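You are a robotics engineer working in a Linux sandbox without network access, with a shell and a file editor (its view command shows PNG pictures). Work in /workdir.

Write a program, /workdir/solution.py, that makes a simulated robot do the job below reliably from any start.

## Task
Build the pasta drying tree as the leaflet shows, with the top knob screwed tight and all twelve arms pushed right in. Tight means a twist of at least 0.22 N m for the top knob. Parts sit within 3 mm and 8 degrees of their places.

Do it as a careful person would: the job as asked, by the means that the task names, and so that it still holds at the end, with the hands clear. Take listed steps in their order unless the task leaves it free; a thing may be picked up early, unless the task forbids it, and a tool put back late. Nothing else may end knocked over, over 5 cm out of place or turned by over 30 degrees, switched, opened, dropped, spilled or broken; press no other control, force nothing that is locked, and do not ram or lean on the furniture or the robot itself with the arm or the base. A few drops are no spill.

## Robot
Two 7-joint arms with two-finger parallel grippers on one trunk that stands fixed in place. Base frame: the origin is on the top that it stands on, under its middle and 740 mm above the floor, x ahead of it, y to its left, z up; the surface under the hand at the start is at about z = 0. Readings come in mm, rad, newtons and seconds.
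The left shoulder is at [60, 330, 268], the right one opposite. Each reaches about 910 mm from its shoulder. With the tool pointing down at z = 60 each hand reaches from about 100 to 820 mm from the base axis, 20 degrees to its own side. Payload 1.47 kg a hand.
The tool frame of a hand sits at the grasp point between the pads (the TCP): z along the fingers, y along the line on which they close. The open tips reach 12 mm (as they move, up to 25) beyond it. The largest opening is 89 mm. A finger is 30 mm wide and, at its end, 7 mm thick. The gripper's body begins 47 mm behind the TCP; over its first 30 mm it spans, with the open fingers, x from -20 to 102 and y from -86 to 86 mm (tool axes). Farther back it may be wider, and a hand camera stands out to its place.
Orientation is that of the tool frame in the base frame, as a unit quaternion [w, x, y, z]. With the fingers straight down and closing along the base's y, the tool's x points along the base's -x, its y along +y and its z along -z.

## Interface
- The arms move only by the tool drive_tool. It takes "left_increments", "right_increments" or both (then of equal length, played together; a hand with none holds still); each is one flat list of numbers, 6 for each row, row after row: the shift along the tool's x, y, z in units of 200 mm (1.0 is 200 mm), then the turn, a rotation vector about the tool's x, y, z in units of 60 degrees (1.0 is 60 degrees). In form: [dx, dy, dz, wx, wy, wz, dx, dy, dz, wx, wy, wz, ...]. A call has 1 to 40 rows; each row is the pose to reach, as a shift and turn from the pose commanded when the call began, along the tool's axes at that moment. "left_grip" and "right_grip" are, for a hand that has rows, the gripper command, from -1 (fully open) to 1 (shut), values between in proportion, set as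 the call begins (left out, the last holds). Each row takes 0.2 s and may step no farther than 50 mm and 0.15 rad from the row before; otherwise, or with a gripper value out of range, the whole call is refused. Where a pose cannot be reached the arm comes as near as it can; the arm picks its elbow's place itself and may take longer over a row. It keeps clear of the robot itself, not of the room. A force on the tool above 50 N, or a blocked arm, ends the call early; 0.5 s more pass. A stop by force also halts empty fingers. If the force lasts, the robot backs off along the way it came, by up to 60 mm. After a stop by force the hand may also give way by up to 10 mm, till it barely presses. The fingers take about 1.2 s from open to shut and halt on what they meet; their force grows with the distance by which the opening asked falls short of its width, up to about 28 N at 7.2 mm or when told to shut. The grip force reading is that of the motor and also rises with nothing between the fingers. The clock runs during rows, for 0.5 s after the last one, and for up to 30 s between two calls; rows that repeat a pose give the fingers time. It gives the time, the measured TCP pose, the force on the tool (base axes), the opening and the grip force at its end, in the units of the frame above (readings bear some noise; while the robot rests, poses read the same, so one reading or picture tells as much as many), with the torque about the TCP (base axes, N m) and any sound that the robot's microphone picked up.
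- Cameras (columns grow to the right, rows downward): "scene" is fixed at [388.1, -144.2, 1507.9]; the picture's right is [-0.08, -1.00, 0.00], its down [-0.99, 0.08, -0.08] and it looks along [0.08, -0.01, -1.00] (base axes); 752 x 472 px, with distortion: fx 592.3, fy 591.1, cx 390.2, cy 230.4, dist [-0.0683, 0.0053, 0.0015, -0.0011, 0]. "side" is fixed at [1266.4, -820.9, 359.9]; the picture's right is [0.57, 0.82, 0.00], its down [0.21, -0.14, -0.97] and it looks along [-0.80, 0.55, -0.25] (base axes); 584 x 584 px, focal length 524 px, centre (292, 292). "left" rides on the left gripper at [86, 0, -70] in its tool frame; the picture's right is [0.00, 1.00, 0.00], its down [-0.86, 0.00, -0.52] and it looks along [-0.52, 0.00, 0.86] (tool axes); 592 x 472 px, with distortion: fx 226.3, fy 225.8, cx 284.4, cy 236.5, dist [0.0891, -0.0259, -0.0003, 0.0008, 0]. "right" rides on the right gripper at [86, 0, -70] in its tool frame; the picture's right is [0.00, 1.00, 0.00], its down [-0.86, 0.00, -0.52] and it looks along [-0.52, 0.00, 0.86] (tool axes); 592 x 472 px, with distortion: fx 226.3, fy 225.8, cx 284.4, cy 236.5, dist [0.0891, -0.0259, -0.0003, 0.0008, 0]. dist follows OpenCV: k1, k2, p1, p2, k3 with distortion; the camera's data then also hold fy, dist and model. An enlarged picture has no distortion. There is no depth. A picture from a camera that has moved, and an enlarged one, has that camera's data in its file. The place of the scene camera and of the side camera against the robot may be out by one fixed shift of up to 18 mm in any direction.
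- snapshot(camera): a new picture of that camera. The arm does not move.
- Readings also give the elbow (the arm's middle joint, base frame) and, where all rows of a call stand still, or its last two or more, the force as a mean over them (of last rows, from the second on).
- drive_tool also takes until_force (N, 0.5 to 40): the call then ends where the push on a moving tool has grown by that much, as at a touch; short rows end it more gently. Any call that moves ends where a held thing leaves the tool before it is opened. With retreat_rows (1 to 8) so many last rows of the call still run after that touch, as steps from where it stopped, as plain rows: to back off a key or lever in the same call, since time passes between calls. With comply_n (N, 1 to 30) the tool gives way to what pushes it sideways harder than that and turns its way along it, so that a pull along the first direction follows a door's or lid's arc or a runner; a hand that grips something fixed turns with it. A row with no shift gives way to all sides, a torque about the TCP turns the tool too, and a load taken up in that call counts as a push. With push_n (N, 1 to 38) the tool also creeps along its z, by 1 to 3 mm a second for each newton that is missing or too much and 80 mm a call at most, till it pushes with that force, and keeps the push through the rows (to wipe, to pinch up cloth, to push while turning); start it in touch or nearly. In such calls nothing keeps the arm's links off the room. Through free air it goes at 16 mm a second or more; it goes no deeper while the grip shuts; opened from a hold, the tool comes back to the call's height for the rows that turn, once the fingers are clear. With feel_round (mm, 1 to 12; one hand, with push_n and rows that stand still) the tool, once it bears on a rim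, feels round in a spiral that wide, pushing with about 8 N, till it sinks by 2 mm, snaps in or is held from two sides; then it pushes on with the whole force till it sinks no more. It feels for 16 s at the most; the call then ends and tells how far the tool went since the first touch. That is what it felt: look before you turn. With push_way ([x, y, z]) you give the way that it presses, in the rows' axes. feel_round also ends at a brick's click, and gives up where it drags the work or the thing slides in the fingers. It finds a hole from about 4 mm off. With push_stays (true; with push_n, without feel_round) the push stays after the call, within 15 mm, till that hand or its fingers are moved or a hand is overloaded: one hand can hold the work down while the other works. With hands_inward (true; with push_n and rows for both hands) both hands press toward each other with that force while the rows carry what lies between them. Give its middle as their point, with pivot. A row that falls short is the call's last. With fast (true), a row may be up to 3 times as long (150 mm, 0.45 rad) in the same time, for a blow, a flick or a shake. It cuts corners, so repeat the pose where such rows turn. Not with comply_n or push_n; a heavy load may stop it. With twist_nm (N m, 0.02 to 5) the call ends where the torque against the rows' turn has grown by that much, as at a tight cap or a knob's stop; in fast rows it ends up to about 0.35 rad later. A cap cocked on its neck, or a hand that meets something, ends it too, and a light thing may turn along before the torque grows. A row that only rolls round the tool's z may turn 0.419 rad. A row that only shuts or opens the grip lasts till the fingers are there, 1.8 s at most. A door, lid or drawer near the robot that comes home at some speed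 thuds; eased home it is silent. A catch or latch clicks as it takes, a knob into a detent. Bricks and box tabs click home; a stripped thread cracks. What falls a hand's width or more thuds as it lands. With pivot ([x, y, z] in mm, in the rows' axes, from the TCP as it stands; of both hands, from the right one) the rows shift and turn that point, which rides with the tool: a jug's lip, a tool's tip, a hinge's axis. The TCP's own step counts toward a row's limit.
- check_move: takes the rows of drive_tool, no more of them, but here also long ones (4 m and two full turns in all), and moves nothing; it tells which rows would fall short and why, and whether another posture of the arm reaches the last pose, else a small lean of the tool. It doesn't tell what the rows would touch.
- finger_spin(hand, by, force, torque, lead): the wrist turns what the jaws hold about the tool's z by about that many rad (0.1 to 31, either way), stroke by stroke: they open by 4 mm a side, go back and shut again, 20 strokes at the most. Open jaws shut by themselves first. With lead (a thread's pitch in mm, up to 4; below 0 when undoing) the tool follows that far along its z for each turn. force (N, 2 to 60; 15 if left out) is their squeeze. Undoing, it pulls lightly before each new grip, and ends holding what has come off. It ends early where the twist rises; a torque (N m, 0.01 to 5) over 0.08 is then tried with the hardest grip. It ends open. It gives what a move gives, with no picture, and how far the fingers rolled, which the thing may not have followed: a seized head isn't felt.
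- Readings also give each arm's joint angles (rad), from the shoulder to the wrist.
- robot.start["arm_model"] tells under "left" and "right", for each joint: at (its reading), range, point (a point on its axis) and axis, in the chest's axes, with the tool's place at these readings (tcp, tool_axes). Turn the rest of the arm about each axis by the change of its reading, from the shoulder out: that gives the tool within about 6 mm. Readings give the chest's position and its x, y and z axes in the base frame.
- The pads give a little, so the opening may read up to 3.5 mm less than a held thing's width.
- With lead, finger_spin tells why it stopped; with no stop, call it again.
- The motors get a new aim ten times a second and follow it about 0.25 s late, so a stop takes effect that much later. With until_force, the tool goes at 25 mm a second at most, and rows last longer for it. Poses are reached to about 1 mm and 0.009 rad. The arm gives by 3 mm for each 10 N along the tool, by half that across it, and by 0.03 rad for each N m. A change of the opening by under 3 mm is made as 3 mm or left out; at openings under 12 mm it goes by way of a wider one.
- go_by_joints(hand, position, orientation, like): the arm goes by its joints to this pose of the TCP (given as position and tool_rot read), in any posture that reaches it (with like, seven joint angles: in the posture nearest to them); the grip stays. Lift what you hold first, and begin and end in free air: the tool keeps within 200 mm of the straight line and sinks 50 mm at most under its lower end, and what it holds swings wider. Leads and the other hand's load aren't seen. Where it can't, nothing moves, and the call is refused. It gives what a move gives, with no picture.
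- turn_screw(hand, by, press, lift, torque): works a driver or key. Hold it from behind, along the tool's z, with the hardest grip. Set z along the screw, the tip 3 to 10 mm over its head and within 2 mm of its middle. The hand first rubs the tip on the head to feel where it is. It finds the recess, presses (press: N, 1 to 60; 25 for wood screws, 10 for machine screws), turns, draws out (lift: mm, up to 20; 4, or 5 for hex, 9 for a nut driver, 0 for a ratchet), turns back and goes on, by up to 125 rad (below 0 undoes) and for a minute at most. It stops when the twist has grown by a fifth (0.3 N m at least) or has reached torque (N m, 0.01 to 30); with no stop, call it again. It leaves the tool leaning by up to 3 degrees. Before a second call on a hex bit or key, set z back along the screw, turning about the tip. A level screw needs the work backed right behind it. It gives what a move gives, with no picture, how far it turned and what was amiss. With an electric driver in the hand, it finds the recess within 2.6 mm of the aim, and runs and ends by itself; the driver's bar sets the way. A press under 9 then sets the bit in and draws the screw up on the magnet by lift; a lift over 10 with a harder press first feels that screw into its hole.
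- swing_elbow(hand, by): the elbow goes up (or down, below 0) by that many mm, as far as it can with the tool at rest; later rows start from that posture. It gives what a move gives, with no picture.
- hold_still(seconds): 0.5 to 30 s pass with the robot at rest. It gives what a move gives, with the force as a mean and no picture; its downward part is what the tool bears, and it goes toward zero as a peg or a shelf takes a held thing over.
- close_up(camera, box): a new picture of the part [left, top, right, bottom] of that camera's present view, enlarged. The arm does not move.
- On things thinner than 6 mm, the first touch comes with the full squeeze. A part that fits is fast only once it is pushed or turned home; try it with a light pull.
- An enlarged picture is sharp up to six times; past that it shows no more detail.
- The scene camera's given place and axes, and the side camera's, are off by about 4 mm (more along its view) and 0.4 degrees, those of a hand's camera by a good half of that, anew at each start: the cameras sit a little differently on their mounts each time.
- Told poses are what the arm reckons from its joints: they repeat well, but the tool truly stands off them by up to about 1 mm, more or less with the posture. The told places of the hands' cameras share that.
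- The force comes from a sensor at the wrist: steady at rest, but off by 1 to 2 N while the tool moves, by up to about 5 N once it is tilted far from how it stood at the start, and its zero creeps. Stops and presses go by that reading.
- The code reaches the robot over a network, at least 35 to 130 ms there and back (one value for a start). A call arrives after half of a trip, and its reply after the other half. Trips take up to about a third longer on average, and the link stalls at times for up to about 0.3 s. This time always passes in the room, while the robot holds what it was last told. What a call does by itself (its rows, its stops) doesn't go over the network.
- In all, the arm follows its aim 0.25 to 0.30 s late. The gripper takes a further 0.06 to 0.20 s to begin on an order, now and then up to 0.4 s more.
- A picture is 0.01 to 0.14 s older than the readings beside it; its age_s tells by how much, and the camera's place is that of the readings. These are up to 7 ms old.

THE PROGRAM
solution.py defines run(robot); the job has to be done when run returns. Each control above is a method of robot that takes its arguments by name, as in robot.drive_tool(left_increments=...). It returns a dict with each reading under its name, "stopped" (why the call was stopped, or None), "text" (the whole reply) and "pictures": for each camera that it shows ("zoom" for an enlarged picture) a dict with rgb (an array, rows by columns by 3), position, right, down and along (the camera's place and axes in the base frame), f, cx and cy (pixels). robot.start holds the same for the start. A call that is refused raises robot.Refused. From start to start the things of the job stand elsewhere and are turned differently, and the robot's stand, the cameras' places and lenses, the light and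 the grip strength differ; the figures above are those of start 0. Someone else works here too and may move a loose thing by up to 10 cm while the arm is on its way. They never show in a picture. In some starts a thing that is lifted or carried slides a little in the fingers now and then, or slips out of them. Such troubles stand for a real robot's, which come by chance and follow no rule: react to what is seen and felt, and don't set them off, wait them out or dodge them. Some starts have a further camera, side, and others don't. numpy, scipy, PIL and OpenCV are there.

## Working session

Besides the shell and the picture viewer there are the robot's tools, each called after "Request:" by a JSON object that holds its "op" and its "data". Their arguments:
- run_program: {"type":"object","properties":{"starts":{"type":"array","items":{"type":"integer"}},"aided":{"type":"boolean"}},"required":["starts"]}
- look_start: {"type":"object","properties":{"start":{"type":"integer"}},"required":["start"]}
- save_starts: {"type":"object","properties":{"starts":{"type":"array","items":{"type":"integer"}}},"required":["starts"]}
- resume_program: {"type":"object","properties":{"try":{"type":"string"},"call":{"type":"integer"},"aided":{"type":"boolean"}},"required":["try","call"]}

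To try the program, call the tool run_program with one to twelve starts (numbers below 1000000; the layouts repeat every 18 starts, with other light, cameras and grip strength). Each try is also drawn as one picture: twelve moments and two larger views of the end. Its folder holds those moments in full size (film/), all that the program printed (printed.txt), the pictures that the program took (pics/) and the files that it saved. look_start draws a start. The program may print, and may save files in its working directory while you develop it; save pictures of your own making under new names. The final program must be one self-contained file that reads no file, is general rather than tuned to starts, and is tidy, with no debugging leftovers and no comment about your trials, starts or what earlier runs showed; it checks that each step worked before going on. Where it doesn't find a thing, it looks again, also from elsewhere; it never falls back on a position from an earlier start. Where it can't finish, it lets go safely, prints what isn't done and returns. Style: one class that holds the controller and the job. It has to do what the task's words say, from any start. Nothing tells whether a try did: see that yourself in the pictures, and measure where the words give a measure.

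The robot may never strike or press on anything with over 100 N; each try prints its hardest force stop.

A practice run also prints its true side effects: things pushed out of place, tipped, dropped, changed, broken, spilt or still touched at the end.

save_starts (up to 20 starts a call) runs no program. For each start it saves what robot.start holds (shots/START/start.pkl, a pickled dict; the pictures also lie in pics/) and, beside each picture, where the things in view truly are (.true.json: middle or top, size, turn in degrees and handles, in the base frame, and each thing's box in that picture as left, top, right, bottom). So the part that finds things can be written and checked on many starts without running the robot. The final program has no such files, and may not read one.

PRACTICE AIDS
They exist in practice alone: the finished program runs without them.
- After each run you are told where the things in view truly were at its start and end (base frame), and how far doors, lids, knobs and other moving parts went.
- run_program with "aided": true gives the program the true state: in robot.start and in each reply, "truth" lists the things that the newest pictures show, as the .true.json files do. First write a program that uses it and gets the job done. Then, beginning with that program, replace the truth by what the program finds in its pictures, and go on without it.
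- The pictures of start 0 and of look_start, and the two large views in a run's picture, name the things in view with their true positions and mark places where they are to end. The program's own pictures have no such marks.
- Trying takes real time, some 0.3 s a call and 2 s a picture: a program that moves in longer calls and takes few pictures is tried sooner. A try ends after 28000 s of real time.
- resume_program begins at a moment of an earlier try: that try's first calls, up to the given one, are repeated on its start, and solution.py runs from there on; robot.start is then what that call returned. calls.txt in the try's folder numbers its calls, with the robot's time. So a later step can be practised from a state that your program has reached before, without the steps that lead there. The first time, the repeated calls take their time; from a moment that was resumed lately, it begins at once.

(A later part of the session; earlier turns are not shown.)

```bash
cd /workdir; wc -l src/*.py; cat src/a_head.py src/b_geom.py src/b_parts.py
```

```text
    37 src/a_head.py
   168 src/b_geom.py
    59 src/b_parts.py
   144 src/c_find.py
    73 src/c_room.py
   140 src/c_vision.py
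   329 src/d_robot.py
   213 src/e_see.py
   378 src/f_job.py
   275 src/g_arms.py
    65 src/h_main.py
    31 src/t_survey.py
    85 src/z_dev.py
  1997 total
"""Builds the pasta drying tree with two arms, guided by the hand cameras.

Lengths are in mm, forces in N; a pose is a 4 x 4 matrix in the base frame.
A part's frame has its origin at the end that leads when it is fitted, and z along its axis.
"""
from functools import partial

import cv2
import numpy as np
from scipy import ndimage
from scipy.spatial.transform import Rotation

HANDS = ('left', 'right')
OTHER = {'left': 'right', 'right': 'left'}
DEG = np.pi / 180
UP = np.array([0., 0., 1.])
FLOOR = -740.

# The arms: the left one mirrors the right one. The joints turn about z and y in turn.
MIRROR = {'left': np.array([-1., 1, -1, 1, -1, 1, -1]), 'right': np.ones(7)}
SHOULDER = {'left': np.array([60., 330, 268]), 'right': np.array([60., -330, 268])}
LINKS = np.array([[0, 0, 0], [0, 0, 0], [0, 0, 0], [52.5, 0, 293], [-77.5, 0, 342.5], [0, 0, 0], [-76, 0, 97],
                  [0, 0, 149.9]])
LOWEST = np.array([-3.054, -2.024, -3.054, -0.052, -3.054, -1.658, -3.054])
HIGHEST = np.array([3.054, 2.059, 3.054, 3.159, 3.054, 3.106, 3.054])
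# Balls that cover an arm: link, x, y, z, radius. Link 7 is the tool.
ARM_BALLS = np.array([
    (0, 0, 0, -220, 62), (0, 0, 0, -150, 56), (0, 0, 0, -75, 56), (0, 0, 0, 0, 62), (1, 0, 80, 0, 64),
    (1, 0, 75, 70, 60), (1, 0, 35, 130, 60), (2, 0, 0, 190, 55), (2, 25, 0, 245, 58), (3, 0, 0, 0, 60),
    (3, 0, -80, 0, 60), (3, -40, -75, 60, 56), (3, -72, -35, 115, 56), (3, -77, 0, 170, 48), (4, 0, -25, -120, 46),
    (4, 0, -65, -65, 42), (4, 0, -65, 0, 48), (5, 0, 0, 0, 54), (5, -40, 0, 0, 52), (5, -76, 0, 0, 52),
    (5, -76, 0, 50, 48), (7, 0, 0, -150, 46), (7, 0, 0, -112, 46), (7, 0, 20, -75, 32), (7, 0, -20, -75, 32),
    (7, -36, 0, -92, 28), (7, 88, 0, -74, 22), (7, 55, 0, -95, 16)], float)
# Capsules are rows of two ends and a radius.
MAST = np.array([(0, 0, 0, 0, 0, 36, 51), (0, 0, 40, 0, 0, 70, 43), (66, 16, 87, -66, 16, 87, 15), (66, -16, 87, -66, -16, 87, 15),
                 (-82, 0, 90, -82, 0, 94, 38), (-8, 0, 100, -125, 0, 600, 23), (-125, 0, 600, -100, 0, 790, 40)], float)
MAP_CORNER, MAP_CELL, MAP_SHAPE = np.array([-600., -1100, 0]), 10., (175, 205, 75)


def unit(v):
    v = np.asarray(v, float)
    return v / (np.linalg.norm(v, axis=-1, keepdims=True) + 1e-12)


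def pose(p=(0, 0, 0), R=None):
    T = np.eye(4)
    T[:3, 3] = p
    if R is not None:
        T[:3, :3] = R
    return T


def shift(x=0., y=0., z=0.):
    return pose((x, y, z))


def turn(x=0., y=0., z=0.):
    return pose(R=Rotation.from_rotvec((x, y, z)).as_matrix())


def nudge(v):
    """The pose of a shift v[:3] and a rotation vector v[3:]."""
    return shift(*v[:3]) @ turn(*v[3:6])


def offset(T):
    """The shift and the rotation vector of a pose."""
    return np.r_[T[:3, 3], Rotation.from_matrix(T[:3, :3]).as_rotvec()]


def inv(T):
    return pose(-T[:3, :3].T @ T[:3, 3], T[:3, :3].T)


def put(T, points):
    return np.asarray(points, float) @ T[:3, :3].T + T[:3, 3]


def heading(angle):
    return np.array([np.cos(angle), np.sin(angle), 0.])


def bearing(v):
    return np.arctan2(v[1], v[0])


def wrap(angle, period=2 * np.pi):
    return (angle + period / 2) % period - period / 2


def level(origin, axis):
    """The frame of a rod that starts at origin and runs along axis, with y upward."""
    z = unit(axis)
    x = unit(np.cross(UP, z))
    return pose(origin, np.c_[x, np.cross(z, x), z])


def downward(p, camera_side, lean=0.):
    """A tool pose at p with the fingers down, then leaning toward the side that the camera is on."""
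    return pose(p) @ turn(z=camera_side) @ turn(x=np.pi) @ turn(y=lean)


def capsule_gaps(points, capsules):
    """The distance from each point to the nearest of the capsules."""
    a, d = capsules[:, :3], capsules[:, 3:6] - capsules[:, :3]
    length2 = (d * d).sum(1) + 1e-9
    along = points @ d.T - (a * d).sum(1)
    t = np.clip(along / length2, 0, 1)
    square = (points * points).sum(-1)[..., None] - 2 * points @ a.T + (a * a).sum(1) + t * (t * length2 - 2 * along)
    return (np.sqrt(np.maximum(square, 0)) - capsules[:, 6]).min(-1)


def rotations(angles, axis):
    i, j = (axis + 1) % 3, (axis + 2) % 3
    R = np.zeros((len(angles), 3, 3))
    R[:, axis, axis] = 1
    R[:, i, i] = R[:, j, j] = np.cos(angles)
    R[:, j, i] = np.sin(angles)
    R[:, i, j] = -R[:, j, i]
    return R


def link_frames(hand, Q):
    """Origins and axes of the seven links and the tool, for each row of joint angles."""
    Q = np.atleast_2d(Q) * MIRROR[hand]
    P, R = np.zeros((len(Q), 8, 3)), np.zeros((len(Q), 8, 3, 3))
    p, axes = SHOULDER[hand], np.eye(3)
    for j in range(8):
        p = p + axes @ LINKS[j]
        axes = axes @ (rotations(Q[:, j], 2 - j % 2) if j < 7 else np.diag([-1., -1, 1]))
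        P[:, j], R[:, j] = p, axes
    return P, R


def tool_pose(hand, q):
    P, R = link_frames(hand, q)
    return pose(P[0, 7], R[0, 7])


def jacobians(hand, P, R):
    axes = np.stack([R[:, j, :, 2 - j % 2] for j in range(7)], 1) * MIRROR[hand][:, None]
    return np.concatenate([np.cross(axes, P[:, 7:] - P[:, :7]), axes], 2).transpose(0, 2, 1)


def solve_joints(hand, T, samples=90):
    """All postures that put the tool at T, for evenly spaced angles of the last joint."""
    q7 = np.linspace(LOWEST[6], HIGHEST[6], samples)
    R6 = T[:3, :3] @ rotations(np.pi - q7, 2)
    wrist = T[:3, 3] - LINKS[7, 2] * T[:3, 2] - R6 @ LINKS[6] - SHOULDER[hand]
    reach = np.linalg.norm(wrist, axis=1)
    upper, fore = np.linalg.norm(LINKS[3:5], axis=1)
    bend = (reach ** 2 - upper ** 2 - fore ** 2) / (2 * upper * fore)
    ok = np.abs(bend) < 1
    q7, R6, u = q7[ok], R6[ok], unit(wrist[ok])
    q4 = np.arccos(bend[ok]) + np.arctan2(np.abs(LINKS[3:5, 0]), LINKS[3:5, 2]).sum()
    R4 = rotations(q4, 1)
    u0 = unit(LINKS[3] + R4 @ LINKS[4])
    v0 = np.cross([0, 1, 0], u0)
    along = (R6[:, :, 1] * u).sum(1)
    across = R6[:, :, 1] - along[:, None] * u
    swivel = -(R4[:, :, 2] * u0).sum(1) * along / ((R4[:, :, 2] * v0).sum(1) * np.linalg.norm(across, axis=1) + 1e-12)
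    ok = np.abs(swivel) < 1
    q4, q7, R4, R6, u, u0, v0, across, swivel = (a[ok] for a in (q4, q7, R4, R6, u, u0, v0, unit(across), swivel))
    found = []
    for side in (1, -1):
        v = swivel[:, None] * across + side * np.sqrt(1 - swivel[:, None] ** 2) * np.cross(u, across)
        R3 = np.stack([u, v, np.cross(u, v)], 2) @ np.stack([u0, v0, np.cross(u0, v0)], 1)
        M = (R3 @ R4).transpose(0, 2, 1) @ R6
        q5, q6 = np.arctan2(-M[:, 0, 1], M[:, 1, 1]), np.arctan2(-M[:, 2, 0], M[:, 2, 2])
        for s in (1, -1):
            found.append(np.c_[np.arctan2(s * R3[:, 1, 2], s * R3[:, 0, 2]), s * np.arccos(np.clip(R3[:, 2, 2], -1, 1)),
                               np.arctan2(s * R3[:, 2, 1], -s * R3[:, 2, 0]), q4, q5, q6, q7])
    Q = np.vstack(found)
    return Q[((Q > LOWEST) & (Q < HIGHEST)).all(1)] * MIRROR[hand]


def follow(hand, Q, T):
    """Carries postures on to the tool pose T with the least joint motion; also tells which got there."""
    weights = np.array([1, 1, 1, 200, 200, 200.])
    for _ in range(12):
        P, R = link_frames(hand, Q)
        miss = np.c_[T[:3, 3] - P[:, 7], Rotation.from_matrix(T[:3, :3] @ R[:, 7].transpose(0, 2, 1)).as_rotvec()]
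        miss *= weights
        there = np.abs(miss).max(1) < 1
        if there.all():
            break
        J = jacobians(hand, P, R) * weights[:, None]
        step = (J.transpose(0, 2, 1) @ np.linalg.solve(J @ J.transpose(0, 2, 1) + 25 * np.eye(6), miss[..., None]))[..., 0]
        Q = Q + step * np.minimum(1, .3 / (np.abs(step).max(1, keepdims=True) + 1e-9))
    return Q, there


def joint_room(Q):
    return np.minimum(Q - LOWEST, HIGHEST - Q)


def fingertip(width):
    """How far the fingers reach beyond the TCP at some opening."""
    return 24.7 - 12.7 * (width / 89) ** 2


def beads(capsules):
    """Balls along capsules, as rows of centre and radius."""
    return np.vstack([np.zeros((0, 4))] + [np.linspace(c[[0, 1, 2, 6]], c[3:], int(np.linalg.norm(c[3:6] - c[:3]) / c[6]) + 2)
                                           for c in capsules])


def hole_frame(hole):
    """The frame of an arm's hole on the tree's axis, with z pointing outward. Odd holes are in the lower hub."""
    return level(UP * (223 if hole % 2 else 271), heading(hole * 30 * DEG))


def pair(hole):
    """The two opposite holes that the hands work on together."""
    return {'left': (hole + 6) % 12, 'right': hole}


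def rod_grip(along, above, lean):
    """The tool's pose on a rod: over its y side, leaning so that fingers and camera face its leading end."""
    return shift(0, above, along) @ turn(x=90 * DEG + lean) @ turn(z=-90 * DEG)


# Solids are coaxial: low end, high end, radius, fillet, is it a hexagon. Holes: frame, radius, is it a hexagon.
ARM_HOLES = [(hole_frame(hole) @ shift(z=28.9), 5.95, False) for hole in range(12)]
SHAPES = dict(
    foot=dict(solids=[(0, 18, 84.9, 1.4, False), (18, 44, 18.95, 1.6, False)],
              holes=[(shift(z=44), 8.1, True), (shift(62, 0, 44), 5.3, False)]),
    post=dict(solids=[(0, 25, 7.8, 2, True), (25, 190.4, 14.05, 1.2, False), (190.5, 265, 7, 1.2, True),
                      (265, 275, 3.8, 1, False)]),
    wand=dict(solids=[(0, 148.5, 4.8, 1.1, False), (148.5, 180, 7.9, 2.7, False)]),
    **{name: dict(solids=[(0, 28, 29, 2, False)],
                  holes=[(shift(z=28.1), 7.16, True)] + [(shift(z=-z) @ T, *rest) for T, *rest in ARM_HOLES[odd::2]])
       for name, z, odd in (('cherry', 209, 1), ('walnut', 257, 0))},
    spacer=dict(solids=[(0, 20, 16, 1, False)], holes=[(shift(z=20), 8.5, False)]),
    knob=dict(solids=[(0, 16, 12.9, .4, False), (16, 30.3, 17.75, 1.1, False)]),
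    arm=dict(solids=[(0, 150, 6, 1, False)]))
# The places of the trunk's parts in the foot's frame, in the leaflet's order.
SEATS = dict(post=shift(z=19), wand=shift(62, 0, 18), cherry=shift(z=209), spacer=shift(z=237), walnut=shift(z=257),
             knob=shift(z=285))
CUP = dict(solids=[(0, 26.2, 9.3, .1, False)])
# Edges of the open fingers, and the hand camera's usual place, in the tool frame.
FINGER = np.array([[(11.9, 53.2, 14.3), (11.8, 49, 14.2)], [(11.8, 54.5, 12.2), (11.8, 54.6, -1.3)],
                   [(11.9, 55.5, -5.4), (11.9, 55.7, -23.5)], [(10.4, 44.4, 10.1), (-6.9, 44.4, 10)],
                   [(-12.9, 44.2, 4.6), (-13, 44.2, -22.6)]])
FINGERS = dict(lines=np.vstack([FINGER, FINGER * [1, -1, 1]]))
CAMERA = shift(86, 0, -70) @ turn(y=-31.27 * DEG) @ turn(z=90 * DEG)
RODS = ('post', 'wand', 'arm')
# How each part stands out: weights for lightness, redness and blueness; the contrast; heights of what is spotted;
# how far from its middle or axis the two colours are taken; the least share of its edges that must show.
LOOKS = dict(foot=((.3, -1, 1), .45, [10], (64, 102), .65), post=((1, 0, 0), .25, [30.2, 14], (0, 20), .68),
             cherry=((0, 1, 0), .3, [14], (20, 39), .62), walnut=((-.6, -.5, 1), .35, [14], (20, 39), .72),
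             wand=((0, 1, 0), .22, [20.5, 7], (0, 11), .65), arm=((1, 0, 0), .22, [22, 6], (0, 11), .74),
             spacer=((-1, 0, 0), .7, [20], (3, 12), .73), knob=((-.6, -.5, 1), .35, [18], (11, 26), .8))
MAP = np.stack(np.meshgrid(*(MAP_CORNER[i] + MAP_CELL * np.arange(MAP_SHAPE[i]) for i in (0, 1)), 0., indexing='ij'), -1)[:, :, 0]
ARM_GRIP = rod_grip(100, 12, 30 * DEG)
END_PUSH = rod_grip(168, 6, 8 * DEG)  # the narrow side of the shut fingers bears on the arm's outer end
END_FOR_END = shift(z=150) @ turn(y=np.pi)
FACINGS = np.arange(-180, 31, 15) * DEG  # directions from the tree's axis to the right hand
PITCH = 1.25  # of the knob's thread
HOME = 13.  # from the tree's axis to the inner end of an arm that is right in
WIND_UP = 16 * DEG  # how far the trunk's joints twist before the foot turns along
# What the fingers take hold of: its width, their opening before, and the TCP's height on a standing part.
GRIPS = dict(foot=(37.6, 56, 42), post=(28, 46, None), wand=(10, 26, None), cherry=(58, 74, 35), spacer=(32, 48, 28),
             walnut=(58, 74, 30), knob=(35.5, 51, 36), arm=(12, 24, None))
```

```bash
cd /workdir; cat src/d_robot.py
```

```text
class TreeBuilder:
    """Drives the robot and builds the tree. A step that fails raises RuntimeError and can be tried again."""

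    def __init__(self, robot):
        self.robot = robot
        self.now = robot.start
        self.random = np.random.default_rng(0)
        self.lens, self.mount = {}, {}  # for each hand: a whole picture of its camera, and that camera's place
        self.held = dict.fromkeys(HANDS)  # name and pose in the tool frame
        self.source = {}  # where each hand took its part
        self.zero = {}  # each hand's force reading in free air
        self.cloud = np.zeros((0, 3))  # points of the room
        self.known = np.zeros(MAP_SHAPE[:2], bool)  # cells that the robot has been over
        self.room = None  # the distance to the nearest furniture, for each cell and height
        self.table = np.zeros(MAP_SHAPE[:2], bool)
        self.bare = np.zeros(MAP_SHAPE[:2], int)  # above 0 where most pictures showed nothing but table
        self.unseen = np.ones(MAP_SHAPE[:2])
        self.loose = []  # name, pose and certainty of the parts on the table
        self.phantoms = []  # name and place of sightings that a closer look did not bear out
        self.slots = []  # empty places in the racks
        self.ready, self.setbacks = False, 0
        self.site = self.ease = None  # where the tree is to stand, and the costs of the facings there
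        self.tree = None  # the foot's frame, once it stands where the tree is built
        self.fitted, self.tight = [], False
        self.arms = {}  # for each filled hole: is its arm right in

    # ----- readings and plain moves

    def call(self, name, **arguments):
        reply = getattr(self.robot, name)(**arguments)
        if 'left_position' in reply:
            self.now = reply
        return reply

    def tool(self, hand):
        w, x, y, z = self.now[hand + '_tool_rot']
        return pose(self.now[hand + '_position'], Rotation.from_quat([x, y, z, w]).as_matrix())

    def joints(self, hand):
        return np.array(self.now[hand + '_joint angles'])

    def wrist(self, hand):
        """The last joint's angle about the tool's z."""
        return (self.joints(hand) * MIRROR[hand])[6]

    def force(self, hand):
        return np.array(self.now[hand + '_force'])

    def opening(self, hand):
        return self.now[hand + '_opening']

    def drive(self, rows, width=None, **options):
        """Plays equally long lists of tool poses, one for each hand given; tells whether they ran to their end."""
        for first in range(0, len(next(iter(rows.values()))), 40):
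            arguments = dict(options)
            for hand, poses in rows.items():
                steps = [offset(inv(self.tool(hand)) @ T) / np.repeat([200, 60 * DEG], 3) for T in poses[first:first + 40]]
                arguments[hand + '_increments'] = np.ravel(steps).tolist()
                if width is not None:
                    arguments[hand + '_grip'] = float(np.clip(1 - width / 44.6, -1, 1))
            reply = self.call('drive_tool', **arguments)
            if reply['stopped'] or 'out of reach' in reply['text']:
                return False
        return True

    def move(self, goals, step=25., rest=1, **options):
        """Moves the tools straight to their goals, then rests for some rows."""
        ways = {hand: offset(inv(self.tool(hand)) @ T) for hand, T in goals.items()}
        n = 1 + int(max(max(np.linalg.norm(v[:3]) / step, np.linalg.norm(v[3:]) / .1) for v in ways.values()))
        return self.drive({hand: [self.tool(hand) @ nudge(v * min(i / n, 1)) for i in range(1, n + 1 + rest)]
                           for hand, v in ways.items()}, **options)

    def go(self, goals, step=25., **options):
        """A move that has to arrive."""
        self.move(goals, step, **options)
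        for hand, T in goals.items():
            if np.abs(offset(inv(T) @ self.tool(hand)) * np.repeat([1, 100], 3)).max() > 5:
                raise RuntimeError(f'the {hand} hand did not get to its place')

    def rise(self, hands, height, step=25., **options):
        return self.move({hand: shift(z=height) @ self.tool(hand) for hand in hands}, step, 0, **options)

    def grip(self, hands, width, rest=0):
        self.drive({hand: [self.tool(hand)] * (1 + rest) for hand in hands}, width)

    def lower(self, hand, goal, force, careful=(0, 12)):
        """Goes to goal till the tool meets something, slowest within the given distances from it; tells if it got there."""
        start, rows = self.tool(hand), []
        way = offset(inv(goal) @ start)
        whole = left = np.linalg.norm(way[:3])
        while left > 0:
            left = max(0, left - (2 if careful[0] <= left - 2 <= careful[1] else 5))
            rows.append(goal @ nudge(way * left / whole))
        return self.drive({hand: rows + [goal]}, until_force=force)

    def tare(self, hands):
        self.grip(hands, None, 2)
        self.zero.update({hand: self.force(hand) for hand in hands})

    def press(self, frames, holds, force, floor=-np.inf):
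        """Feeds parts into holes in short steps, giving way sideways, till they push with a force; below 0 it pulls.

        Each hand's frame has z out of its hole, and its hold is the part's pose in the tool frame. Two hands are
        kept in balance. It also ends where the sum of the parts' z sinks to floor. Returns these z and the pushes."""
        hands = list(frames)
        for step in range(40):
            errors = np.array([offset(inv(frames[hand]) @ self.tool(hand) @ holds[hand]) for hand in hands])
            felt = np.array([(self.force(hand) - self.zero[hand]) @ frames[hand][:3, :3] for hand in hands])
            heights, pushes = errors[:, 2], felt[:, 2]
            self.log('   ', force, errors[:, :3].ravel().round(1), np.degrees(errors[:, 3:]).ravel().round(1), felt.ravel().round(1))  #D
            if step == 0:
                first = heights
            if force > 0:
                there = pushes.min() > force - 1 or heights.sum() < floor or np.abs(felt[:, :2]).max() > 12
            else:
                there = pushes.max() < force + 1 or (heights - first).max() > 13
            if there or (step and self.now['stopped']):
                break
            advance = np.clip(.55 * (np.clip(force, pushes.max() - 7, pushes.min() + 4) - pushes), -4, 2.2)
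            if force > 0 and pushes.max() < 2:
                advance[heights < heights.max() - 4] = 0
                advance /= 5 if np.abs(errors[:, :2]).max() > 1.2 and step % 3 < 2 else 1
            slack = np.sign(felt[:, :2]) * np.maximum(np.abs(felt[:, :2]) - .6, 0) * (pushes < 8)[:, None]
            rows = {}
            for hand, error, aside, ahead in zip(hands, errors, .25 * slack, advance):
                goal = nudge(np.r_[.4 * error[:2] + aside, error[2] - ahead, .4 * error[3:]])
                rows[hand] = [frames[hand] @ goal @ inv(holds[hand])] * 2
                frames[hand] = frames[hand] @ shift(*aside)
            self.drive(rows)
        return heights, pushes

    # ----- keeping clear

    def balls(self, hand, Q, width=None, load=None):
        """Centres and radii of balls that cover the arm, its fingers and what they carry."""
        half = (self.opening(hand) if width is None else width) / 2
        fingers = [(7, 0, side * y, z, r) for side in (1, -1)
                   for y, z, r in ((half + 3, 6, 16), (half + 16, -22, 20), (half / 2 + 36, -48, 20))]
        table = np.vstack([ARM_BALLS * [1, 1, MIRROR[hand][0], 1, 1], fingers])
        load = load or self.held[hand]
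        if load:
            name, hold = load
            shell = cover(name)
            table = np.vstack([table, np.c_[np.full(len(shell), 7), put(hold, shell[:, :3]), shell[:, 3]]])
        P, R = link_frames(hand, Q)
        link = table[:, 0].astype(int)
        return P[:, link] + np.einsum('nkij,kj->nki', R[:, link], table[:, 1:4]), table[:, 4]

    def as_capsules(self, hand, q, **hand_state):
        centres, radii = self.balls(hand, q, **hand_state)
        return np.c_[centres[0], centres[0], radii]

    def clearance(self, hand, Q, things, other, floor=45., working=False, **hand_state):
        """The least gap of each posture to the room, the things, the other arm and the arm's own root.

        At work the fingers and their load may come close to the table and the things."""
        centres, radii = self.balls(hand, Q, **hand_state)
        body = len(ARM_BALLS)
        near = slice(4, body if working else None)
        gaps = [capsule_gaps(centres[:, 4:], other) - radii[4:] - 15,
                capsule_gaps(centres[:, 4:], MAST) - radii[4:] - (0 if working else 8),
                capsule_gaps(centres[:, near], things) - radii[near] if len(things) else np.full((len(centres), 1), 999.),
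                centres[:, near, 2][:, 5:] - radii[near][5:] - floor,
                (np.linalg.norm(centres[:, 17:, None] - centres[:, None, :9], axis=3) - radii[17:, None]
                 - radii[:9]).min(2) - 10]
        if self.room is not None:
            cells = ((centres[:, 5:] - MAP_CORNER) / MAP_CELL).reshape(-1, 3).T
            gaps.append(ndimage.map_coordinates(self.room, cells, order=1, mode='nearest').reshape(len(centres), -1)
                        - radii[5:])
        return np.min([gap.min(1) for gap in gaps], 0)

    def postures(self, hand, poses, things=None, other=None, floors=None, samples=90, **hand_state):
        """Rates the ways to pass through some tool poses: the first in free air, the others at work.

        Returns the costs and, for each way, its posture at every pose; the cheapest way comes first."""
        things = self.standing() if things is None else things
        other = self.as_capsules(OTHER[hand], self.joints(OTHER[hand]))[:4] if other is None else other
        Q = solve_joints(hand, poses[0], samples)
        Q = Q[(link_frames(hand, Q)[0][:, 3, 2] > 300) & (joint_room(Q).min(1) > .12)]
        ways, cost = Q[:, None], np.zeros(len(Q))
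        for i, T in enumerate(poses):
            if not len(ways):
                break
            Q, there = follow(hand, ways[:, -1], T)
            gap = self.clearance(hand, Q, things, other, floors[i] if floors else 30 * (i == 0), i > 0, **hand_state)
            elbow = link_frames(hand, Q)[0][:, 3, 2]
            strain = (25 * (np.maximum(0, .55 - joint_room(Q)) ** 2).sum(1) + 12 * np.maximum(0, 1.1 - Q[:, 3]) ** 2
                      + (np.maximum(0, 40 - gap) / 18) ** 2 + (560 - elbow) / 90 + np.abs(Q - ways[:, -1]).max(1) ** 2)
            ok = there & (gap > 6) & (joint_room(Q).min(1) > .12) & (Q[:, 3] > .65)
            ways, cost = np.concatenate([ways, Q[:, None]], 1)[ok], np.maximum(cost, strain)[ok]
        order = np.argsort(cost)
        return cost[order], ways[order, 1:]

    def route(self, hand, goal, floor):
        """A list of postures from the present one to goal, with straight free legs between them, or None."""
        start, things = self.joints(hand), self.standing()
        other = self.as_capsules(OTHER[hand], self.joints(OTHER[hand]))
        ends = self.clearance(hand, [start, goal], things, other, floor)

        def free(a, b):
            Q = np.linspace(a, b, int(np.abs(b - a).max() / .025) + 2)
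            # The margin shrinks toward the two ends, down to what they have themselves.
            margin = np.minimum(ends[0] - 1 + 60 * np.abs(Q - start).max(1), ends[1] - 1 + 60 * np.abs(Q - goal).max(1))
            return (self.clearance(hand, Q, things, other, floor) > np.minimum(margin, 28)).all()

        def escapes(q):
            T = tool_pose(hand, q)
            for back, rise in ((0, 130), (70, 0), (60, 100), (140, 40), (0, 260)):
                Q, there = follow(hand, q[None], shift(z=rise) @ T @ shift(z=-back))
                if there[0] and joint_room(Q).min() > .05 and free(q, Q[0]):
                    yield Q[0], 0

        if free(start, goal):
            return [start, goal]
        trees = [[(start, None), *escapes(start)], [(goal, None), *escapes(goal)]]
        links = [(i, j) for i in range(len(trees[0])) for j in range(len(trees[1]))]
        link = next((pair for pair in links if free(trees[0][pair[0]][0], trees[1][pair[1]][0])), None)
        for attempt in range(1500):
            if link:
                break
            side = attempt % 2
            spread = .5 + min(attempt / 200, 1.5)
            target = np.clip(start + (goal - start) * self.random.random() + self.random.normal(0, spread, 7),
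                             LOWEST + .1, HIGHEST - .1)
            i = int(np.argmin([np.linalg.norm(q - target) for q, _ in trees[side]]))
            q = trees[side][i][0]
            new = q + (target - q) * min(1, .7 / np.linalg.norm(target - q))
            if link_frames(hand, new)[0][0, 3, 2] < 300 or not free(q, new):
                continue
            trees[side].append((new, i))
            j = int(np.argmin([np.linalg.norm(q - new) for q, _ in trees[1 - side]]))
            if free(new, trees[1 - side][j][0]):
                link = (j, len(trees[1]) - 1) if side else (len(trees[0]) - 1, j)
        if not link:
            return None
        halves = []
        for tree, i in zip(trees, link):
            halves.append([])
            while i is not None:
                q, i = tree[i]
                halves[-1].append(q)
        path, short = halves[0][::-1] + halves[1], [start]
        while len(path) > 1:
            path = path[next(i for i in range(len(path) - 1, 0, -1) if i == 1 or free(path[0], path[i])):]
            short.append(path[0])
        return short

    def swing(self, hand, q):
        """Takes the arm by its joints to a posture close by; tells whether it got there."""
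        T, came = tool_pose(hand, q), self.joints(hand)
        x, y, z, w = Rotation.from_matrix(T[:3, :3]).as_quat().tolist()
        try:
            reply = self.call('go_by_joints', hand=hand, position=T[:3, 3].tolist(), orientation=[w, x, y, z], like=q.tolist())
        except self.robot.Refused:
            return False
        if self.held[hand]:
            self.still_holds(hand)
        if reply['stopped']:
            self.move({hand: tool_pose(hand, .3 * came + .7 * self.joints(hand))})
            raise RuntimeError(f'the {hand} arm met something')
        return np.abs(self.joints(hand) - q).max() < .35

    def travel(self, hand, goal, floor=45.):
        """Takes the arm to the posture goal through free air; tells whether it got there."""
        for stride in (1., .5, .25):
            path = self.route(hand, goal, floor)
            if path is None:
                return False
            if all(self.swing(hand, q) for a, b in zip(path, path[1:])
                   for q in np.linspace(a, b, int(np.abs(b - a).max() / stride) + 2)[1:]):
                return True
        return False

    def distinct(self, hand, cost, ways, most, inertia=.12):
        """Some clearly different ways that are cheap and near to the arm's posture, with their costs."""
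        if not len(cost):
            return cost, ways
        cost, chosen = cost + inertia * ((ways[:, 0] - self.joints(hand)) ** 2).sum(1), []
        for i in np.argsort(cost):
            if len(chosen) < most and all(np.abs(ways[i, 0] - ways[j, 0]).max() > .2 + 1.5 / most for j in chosen):
                chosen.append(i)
        return cost[chosen], ways[chosen]

    def make_way(self, hand, zone, margin=45):
        """Takes an arm out of a zone of capsules, unless it is clear of it."""
        def gaps(Q):
            centres, radii = self.balls(hand, Q)
            return (capsule_gaps(centres[:, 7:], zone) - radii[7:]).min(1)

        if gaps(self.joints(hand))[0] > margin:
            return
        other = self.as_capsules(OTHER[hand], self.joints(OTHER[hand]))
        outward = np.sign(SHOULDER[hand][1])
        options = [self.postures(hand, [downward(SHOULDER[hand] + radius * heading(outward * way * DEG) + rise * UP, side * DEG)],
                                 other=other, samples=30)
                   for radius, rise in ((260, 260), (400, 220)) for way in (-10, 20, 50, 80) for side in (0, 120, 240)]
        cost, ways = (np.concatenate(part) for part in zip(*options))
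        if len(cost):
            cost = cost + (np.maximum(0, margin + 80 - gaps(ways[:, 0])) / 40) ** 2
            any(self.travel(hand, way[0]) for way in self.distinct(hand, cost, ways, 3)[1])

    def enter(self, hand, way, view=()):
        """Takes the arm to the first posture of a way, with the other arm clear of that way and of a view."""
        zone = np.vstack([self.as_capsules(hand, q) for q in way] + list(view))
        self.make_way(OTHER[hand], zone, 30)
        if self.travel(hand, way[0]):
            return True
        passage = [self.as_capsules(hand, q) for q in np.linspace(self.joints(hand), way[0], 6)]
        self.make_way(OTHER[hand], np.vstack([zone] + passage), 120)
        return self.travel(hand, way[0])

    def reach(self, hand, poses, view=(), **options):
        """Takes the tool to the first of the poses, in a posture from which it can pass through the others."""
        if not any(self.enter(hand, way, view) for way in self.distinct(hand, *self.postures(hand, poses, **options), 3)[1]):
            raise RuntimeError(f'the {hand} hand found no way')

    def effort(self, hand, poses, **options):
        """The cost of the best way through some poses, from where the arm is."""
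        return min(self.distinct(hand, *self.postures(hand, poses, samples=45, **options), 1)[0], default=np.inf)

    def standing(self):
        """Capsules for as much of the tree as is built."""
        if self.tree is None:
            return np.zeros((0, 7))
        return np.array([capsule(name, self.tree @ SEATS[name]) for name in self.fitted]
                        + [capsule('arm', self.tree @ hole_frame(hole) @ shift(z=HOME + 3)) for hole in self.arms]
                        ).reshape(-1, 7)
```

```bash
cd /workdir; cat src/e_see.py src/h_main.py
```

```text
    # ----- seeing

    def picture(self, hand, points=None):
        """A picture by a hand's camera: a whole one, or one enlarged around some points."""
        if points is None:
            picture = self.lens[hand] = self.call('snapshot', camera=hand)['pictures'][hand]
        else:
            at = pixels(dict(self.lens[hand], eye=self.tool(hand) @ self.mount[hand]), points)
            size = np.array(self.lens[hand]['rgb'].shape[1::-1])
            half = np.clip(np.ptp(at, axis=0) / 2 + 14, 42, size / 2)
            centre = np.clip((at.max(0) + at.min(0)) / 2, half, size - half)
            box = np.rint(np.r_[centre - half, centre + half]).tolist()
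            picture = self.call('close_up', camera=hand, box=box)['pictures']['zoom']
        half, tip = self.opening(hand) / 2, fingertip(self.opening(hand))
        fingers = np.array([(x, side * y, z, r) for side in (1, -1) for x, y, z, r in
                            [(x, half + 7, tip - back, 8.5) for x in (-7, 7) for back in range(4, 46, 6)]
                            + [(0, half + 18, tip - 52, 20), (0, half / 2 + 46, -48, 22)]])
        fingers[:, :3] = put(self.tool(hand), fingers[:, :3])
        arms = [self.as_capsules(h, self.joints(h))[:21 if h == hand else None, 3:] for h in HANDS]
        return dict(picture, eye=self.tool(hand) @ self.mount.get(hand, CAMERA), blockers=np.vstack([fingers, beads(MAST), *arms]),
                    log=np.log(cv2.GaussianBlur(np.float32(picture['rgb']), (0, 0), .7) + 25))

    def calibrate(self, hand):
        """Finds the camera's place on the hand from where it shows the open fingers."""
        pictures = [dict(self.picture(hand), eye=CAMERA, blockers=np.zeros((0, 4)))]
        x, share = fit(lambda x: [(FINGERS, shift(*x), picture) for picture in pictures], [2.5] * 3)
        self.log('calibrate', hand, x, share)  #D
        self.mount[hand] = shift(*-x) @ CAMERA
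        if share.mean() < .7:
            self.rise([hand], 40)
            raise RuntimeError(f'the {hand} camera does not show the fingers clearly')

    def chart(self, hand, end):
        """Takes two pictures, here and at the pose end, and adds what they show to the map of the room."""
        first = self.picture(hand)
        self.move({hand: end})
        if np.linalg.norm(self.tool(hand)[:3, 3] - end[:3, 3]) < 30:
            points = stereo(first, self.picture(hand))[::2]
            if self.tree is not None:
                points = points[np.linalg.norm((points - self.tree[:3, 3])[:, :2], axis=1) > 210]
            self.cloud = np.vstack([self.cloud, points])
        for h in HANDS:
            for x, y, _, radius in np.vstack([self.as_capsules(h, self.joints(h))[:, 3:], np.r_[SHOULDER[h], 125]]):
                self.known |= np.hypot(MAP[..., 0] - x, MAP[..., 1] - y) < radius + 15
        self.update_map()

    def update_map(self):
        heights = height_map(self.cloud, self.known)
        self.room = MAP_CELL * ndimage.distance_transform_edt(heights[..., None] <= np.arange(MAP_SHAPE[2]) * MAP_CELL)
        self.table = hull(level_cells(self.cloud, 0, 12, 1)) & (heights == 0) & (MAP[..., 0] > -250)

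    def glance(self, target):
        """Looks down on a place from high up, and notes the parts and the bare table there."""
        options = []
        for hand in (hand for hand in HANDS if not self.held[hand]):
            inward = unit((SHOULDER[hand] + (350, 0, 0) - target) * (1, 1, 0))
            for aside, height in ((0, 600), (130, 560), (260, 520)):
                eye = target + aside * inward + height * UP
                for side in self.random.random() + np.arange(8) * 45 * DEG:
                    T = turn(*np.cross(-UP, unit(target - eye))) @ downward((0, 0, 0), side, 13 * DEG)
                    T = shift(*(eye - put(T, CAMERA[:3, 3]))) @ T
                    poses = [T @ shift(y=-90), T]
                    options.append((self.effort(hand, poses, floors=[330] * 2) + aside / 110, hand, poses))
        self.unseen[np.linalg.norm(MAP - target, axis=2) < 130] *= .4
        cost, hand, poses = min(options, key=lambda option: option[0], default=(np.inf, None, None))
        self.log('glance', target, hand, cost)  #D
        if cost == np.inf:
            return
        eye = put(poses[1], CAMERA[:3, 3])
        cone = [np.r_[target, target + (eye - target) * part, radius] for part, radius in ((.3, 200), (.9, 60))]
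        self.reach(hand, poses, cone, floors=[330] * 2)
        if self.opening(hand) < 85:
            self.grip([hand], 90)
        self.chart(hand, poses[1])
        corners = [(x, y, 100) for x in (-72, 72) for y in (-95, 8)]
        picture = self.picture(hand, put(self.tool(hand) @ self.mount[hand], corners))
        picture['blockers'] = np.vstack([picture['blockers'], beads(self.standing())])
        names = [name for name in LOOKS if name not in self.fitted and (name != 'foot' or self.tree is None)]
        found = find_parts(picture, names, target, 420)
        self.log('  found', [(name, round(share, 2)) for name, _, share in found])  #D
        for name, T, share in found:
            if self.table[cells_under(put(T, np.outer([0, .5, 1], UP) * length(name)))].all():
                self.note(name, T, share - .5 * (1 - unit(picture['eye'][:3, 3] - middle(name, T))[2]))
        seen = in_sight(picture, MAP) & (unit(MAP - picture['eye'][:3, 3])[..., 2] < -.75)
        self.unseen *= 1 - .9 * ndimage.uniform_filter(np.float32(ndimage.binary_erosion(seen, iterations=4)), 9)
        if (seen & self.table).sum() > 100:
            self.bare = np.where(seen, (self.bare + np.where(plain_cells(picture, seen & self.table), 1, -1)).clip(-2, 2), self.bare)

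    def note(self, name, T, certainty):
        """Keeps a part in mind, unless a surer sighting contradicts it."""
        def clashes(other, S, _):
            if other == name != 'arm':
                return True
            core = np.linspace(*put(T, np.outer([.25, .75], UP) * length(name)), 9)
            return np.median(capsule_gaps(core * (1, 1, 0), capsule(other, S)[None] * (1, 1, 0, 1, 1, 0, 1))) < 9

        certainty -= .3 * any(name == other and np.linalg.norm(at - middle(name, T)) < 15 for other, at in self.phantoms)
        rivals = [part for part in self.loose if clashes(*part)]
        if all(part[2] <= certainty for part in rivals):
            self.forget(*rivals)
            self.loose.append((name, T, certainty))

    def forget(self, *parts):
        self.loose = [part for part in self.loose if not any(part is gone for gone in parts)]

    def suspect(self, place, radius):
        """Makes the next search begin around a place."""
        self.unseen = np.maximum(self.unseen, .2 + 6 * (np.linalg.norm((MAP - place)[..., :2], axis=2) < radius))

    def search(self, wanted, looks, sure=0.):
        """Looks over the table till as many of each part are known as wanted; tells whether they are."""
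        within = np.min([np.linalg.norm((MAP - SHOULDER[hand])[..., :2], axis=2) for hand in HANDS], 0)
        for look in range(looks + 1):
            if all(sum(part[0] == name and part[2] > sure for part in self.loose) >= n for name, n in wanted.items()):
                return True
            if look < looks:
                need = ndimage.gaussian_filter(self.unseen * self.table * (within < 800) * (within > 80), 11)
                self.glance(MAP[np.unravel_index(np.argmax(need), need.shape)])
        return False

    def find(self, name):
        if not (self.search({name: 1}, 5, .55) or self.search({name: 1}, 4)):
            raise RuntimeError(f'the {name} is nowhere to be seen')
        return next(part for part in self.loose if part[0] == name)

    def measure(self, hand, part):
        """Looks closely at a loose part under the hand and returns what is now known of it."""
        def fitted(guess, sigma):
            x, share = fit(lambda x: [(SHAPES[name], lying(name, guess, x), picture)], sigma)
            return share[0], lying(name, guess, x)

        name, T, _ = part
        around = [rim(bulk(name)[2] + 8, False, 8)[0] + z * UP for z in (-8, length(name) + 8)]
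        picture = self.picture(hand, put(T, np.vstack(around)))
        if name in RODS:
            resting = [level(middle(name, T) * (1, 1, 0) + z * UP, T[:3, 2] * (1, 1, 0)) @ shift(z=-length(name) / 2)
                       for z in LOOKS[name][2]]
            resting += [guess @ shift(z=sum(bulk(name)[:2])) @ turn(y=np.pi) for guess in resting if name != 'arm']
            fits = [fitted(guess, [6, 6, .04]) for guess in resting]
            leaning = max((fitted(guess, [4, 4, .03, 5, .05]) for _, guess in fits), key=lambda f: f[0])
            fits += [leaning] * int(leaning[0] > max(f[0] for f in fits) + .08)
        else:
            fits = [fitted(T, [6, 6, .06 if name == 'foot' else .3])]
        share, T = max(fits, key=lambda f: f[0])
        self.log('measure', name, middle(name, T), np.degrees([bearing(T[:3, 2 * (name in RODS)]), T[2, 2] * (name in RODS)]), [round(f[0], 2) for f in fits], name in RODS and (round(leaning[0], 2), middle(name, leaning[1])[2].round(1), np.degrees(leaning[1][2, 2]).round(1)), looks_like(picture, name, T, name in RODS))  #D
        self.draw(picture, [(SHAPES[name], T)])  #D
        self.forget(part)
        if share < .6 or not looks_like(picture, name, T, name in RODS):
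            self.suspect(middle(name, part[1]), 130)
            self.phantoms.append((name, middle(name, part[1])))
            raise RuntimeError(f'the {name} is not where it was')
        self.note(name, T, 2.)
        return self.loose[-1]

    def still_holds(self, hand):
        """Makes sure that the fingers still hold their part."""
        name = self.held[hand][0]
        if abs(self.opening(hand) - GRIPS[name][0]) > 4:
            self.held[hand] = None
            self.suspect(self.tool(hand)[:3, 3], 200)
            raise RuntimeError(f'the {name} is not in the {hand} hand as it should be')

    def check_hold(self, hand, also=np.zeros((0, 3))):
        """Measures how the part sits in the fingers, from a picture that also shows some points. Returns the picture."""
        def fitted(sigma, search=True, start=0):
            def moved(x):
                return nudge(np.r_[(start + x)[:5], 0]) @ hold @ turn(z=x[5])

            x, share = fit(lambda x: [(SHAPES[name], tool @ moved(x), picture)], sigma, search)
            return share[0] - .06 * np.any(start), moved(x)

        self.still_holds(hand)
        name, hold = self.held[hand]
        near = np.vstack([rim(bulk(name)[2] + 3, False, 8)[0] + z * UP for z in (-3, min(length(name), 40))])
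        picture, tool = self.picture(hand, np.vstack([put(self.tool(hand) @ hold, near), also])), self.tool(hand)
        firm, wide = fitted([.5, .3, .5, .004, .003, .08]), np.array([4, .6, 4, .015, .06, .1])
        fits = [fitted(wide, False), fitted(wide)]
        while len(fits) < 8 and max(share for share, _ in fits + [firm]) < .8:
            fits.append(fitted(wide, start=self.random.normal(0, 1.8 * wide)))
        slid = max(fits, key=lambda f: f[0])
        # A rod's distance from the camera shows only faintly, so it takes clear signs that it has slid.
        needed = .15 if name in RODS and np.linalg.norm((slid[1] - firm[1])[:3, 3]) < 3 else .04 if name in RODS else -.03
        self.held[hand] = name, (slid if slid[0] > firm[0] + needed else firm)[1]
        self.log('  hold', hand, name, firm[0], slid[0], offset(slid[1] @ inv(hold)) * np.repeat([1, 57.3], 3), 'tip', (slid[1] - hold)[:3, 3], 'SLID' * bool(slid[0] > firm[0] + needed))  #D
        self.draw(picture, [(SHAPES[name], tool @ self.held[hand][1])])  #D
        return picture

    def locate(self, hand, picture, shapes, frame, sigma):
        """Corrects a frame by a picture of the shapes that stand in it; sigma is for its shift and its turn."""
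        load = [(SHAPES[self.held[hand][0]], self.tool(hand) @ self.held[hand][1], picture)] if self.held[hand] else []

        def scene(x):
            return [(shape, frame @ nudge(x) @ T, picture) for shape, T in shapes] + load

        x, share = fit(scene, sigma)
        if share[0] < .8:
            wide = fit(scene, np.multiply(sigma, [3, 3, 1, 1, 1, 2.5]))
            x, share = wide if wide[1].sum() > share.sum() + .08 else (x, share)
        self.log('  locate', hand, x[:3], np.degrees(x[3:]), share)  #D
        self.draw(picture, [entry[:2] for entry in scene(x)])  #D
        if share[0] < .45:
            if not self.fitted:
                self.suspect(self.tree[:3, 3], 130)
                self.tree = None
            raise RuntimeError('the tree does not look as it should')
        return frame @ shift(*x[:3]) @ turn(z=x[5])

    def stack(self, above, holes=()):
        """The shape of the trunk as far as it is built, from some height up."""
        solids = [(max(low + SEATS[name][2, 3], above), high + SEATS[name][2, 3], *rest) for name in self.fitted if name != 'wand'
                  for low, high, *rest in SHAPES[name]['solids'] if high + SEATS[name][2, 3] > above]
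        return dict(solids=solids, holes=[ARM_HOLES[hole] for hole in holes])

    # ----- the whole job

    def prepare(self):
        """Raises the hands, measures their cameras, maps the room and looks for the parts."""
        if self.room is None:
            goals = {}
            for hand in HANDS:
                out = (self.tool(hand)[:3, 3] - SHOULDER[hand]) * (1, 1, 0)
                goals[hand] = pose(SHOULDER[hand] * (1, 1, 0) + unit(out) * min(np.linalg.norm(out), 560)
                                   + (430 + 30 * self.setbacks) * UP, self.tool(hand)[:3, :3])
            self.move(goals, 35, width=90)
            for hand in HANDS:
                self.calibrate(hand)
            for hand in HANDS:
                self.chart(hand, min((self.tool(hand) @ shift(y=y) for y in (90, -90)),
                                     key=lambda T: np.linalg.norm(T[:3, 3] - SHOULDER[hand])))
        self.search({name: 12 if name == 'arm' else 1 for name in LOOKS}, 7, .6)
        self.log('loose', sorted((name, middle(name, T).round().tolist(), round(c, 2)) for name, T, c in self.loose))  #D
        self.ready = True

    def steps_left(self):
        """What remains to be done, in the leaflet's order: words and action for each step."""
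        steps = [('look for the parts', self.prepare)] * (not self.ready)
        steps += [('stand the foot', self.place_foot)] * (self.tree is None)
        steps += [(f'fit the {name}', partial(self.mount_part, name)) for name in SEATS if name not in self.fitted]
        steps += [('screw the knob tight', self.screw_knob)] * (not self.tight)
        loose = sum(not self.arms.get(hole) for hole in range(12))
        return steps + [(f'push in {loose} arms', self.fit_pair)] * bool(loose)

    def build(self):
        """Works through the steps. One that fails is tried again, several times."""
        while self.steps_left() and self.setbacks < 7:
            words, step = self.steps_left()[0]
            self.checkpoint(words)  #D
            try:
                step()
                self.setbacks = 0
            except (RuntimeError, self.robot.Refused) as trouble:
                print(f'Could not {words}: {trouble}')
                self.setbacks += 1
        self.finish()
        if self.steps_left():
            print('Not done:', '; '.join(words for words, _ in self.steps_left()))
        else:
            print('The tree is built.')

    def finish(self):
        """Puts down what the hands still hold and takes them clear."""
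        for hand in HANDS:
            for _ in range(3):
                try:
                    if self.held[hand] and self.held[hand][0] in self.fitted + ['foot']:
                        self.let_go(hand)
                    elif self.held[hand]:
                        self.set_down(hand, self.handy_places(hand, self.held[hand][0]))
                    if self.tree is not None:
                        self.make_way(hand, np.array([np.r_[self.tree[:3, 3], put(self.tree, 200 * UP), 170]]))
                    break
                except (RuntimeError, self.robot.Refused) as trouble:
                    print(f'Could not clear the {hand} hand: {trouble}')


def run(robot):
    TreeBuilder(robot).build()
```

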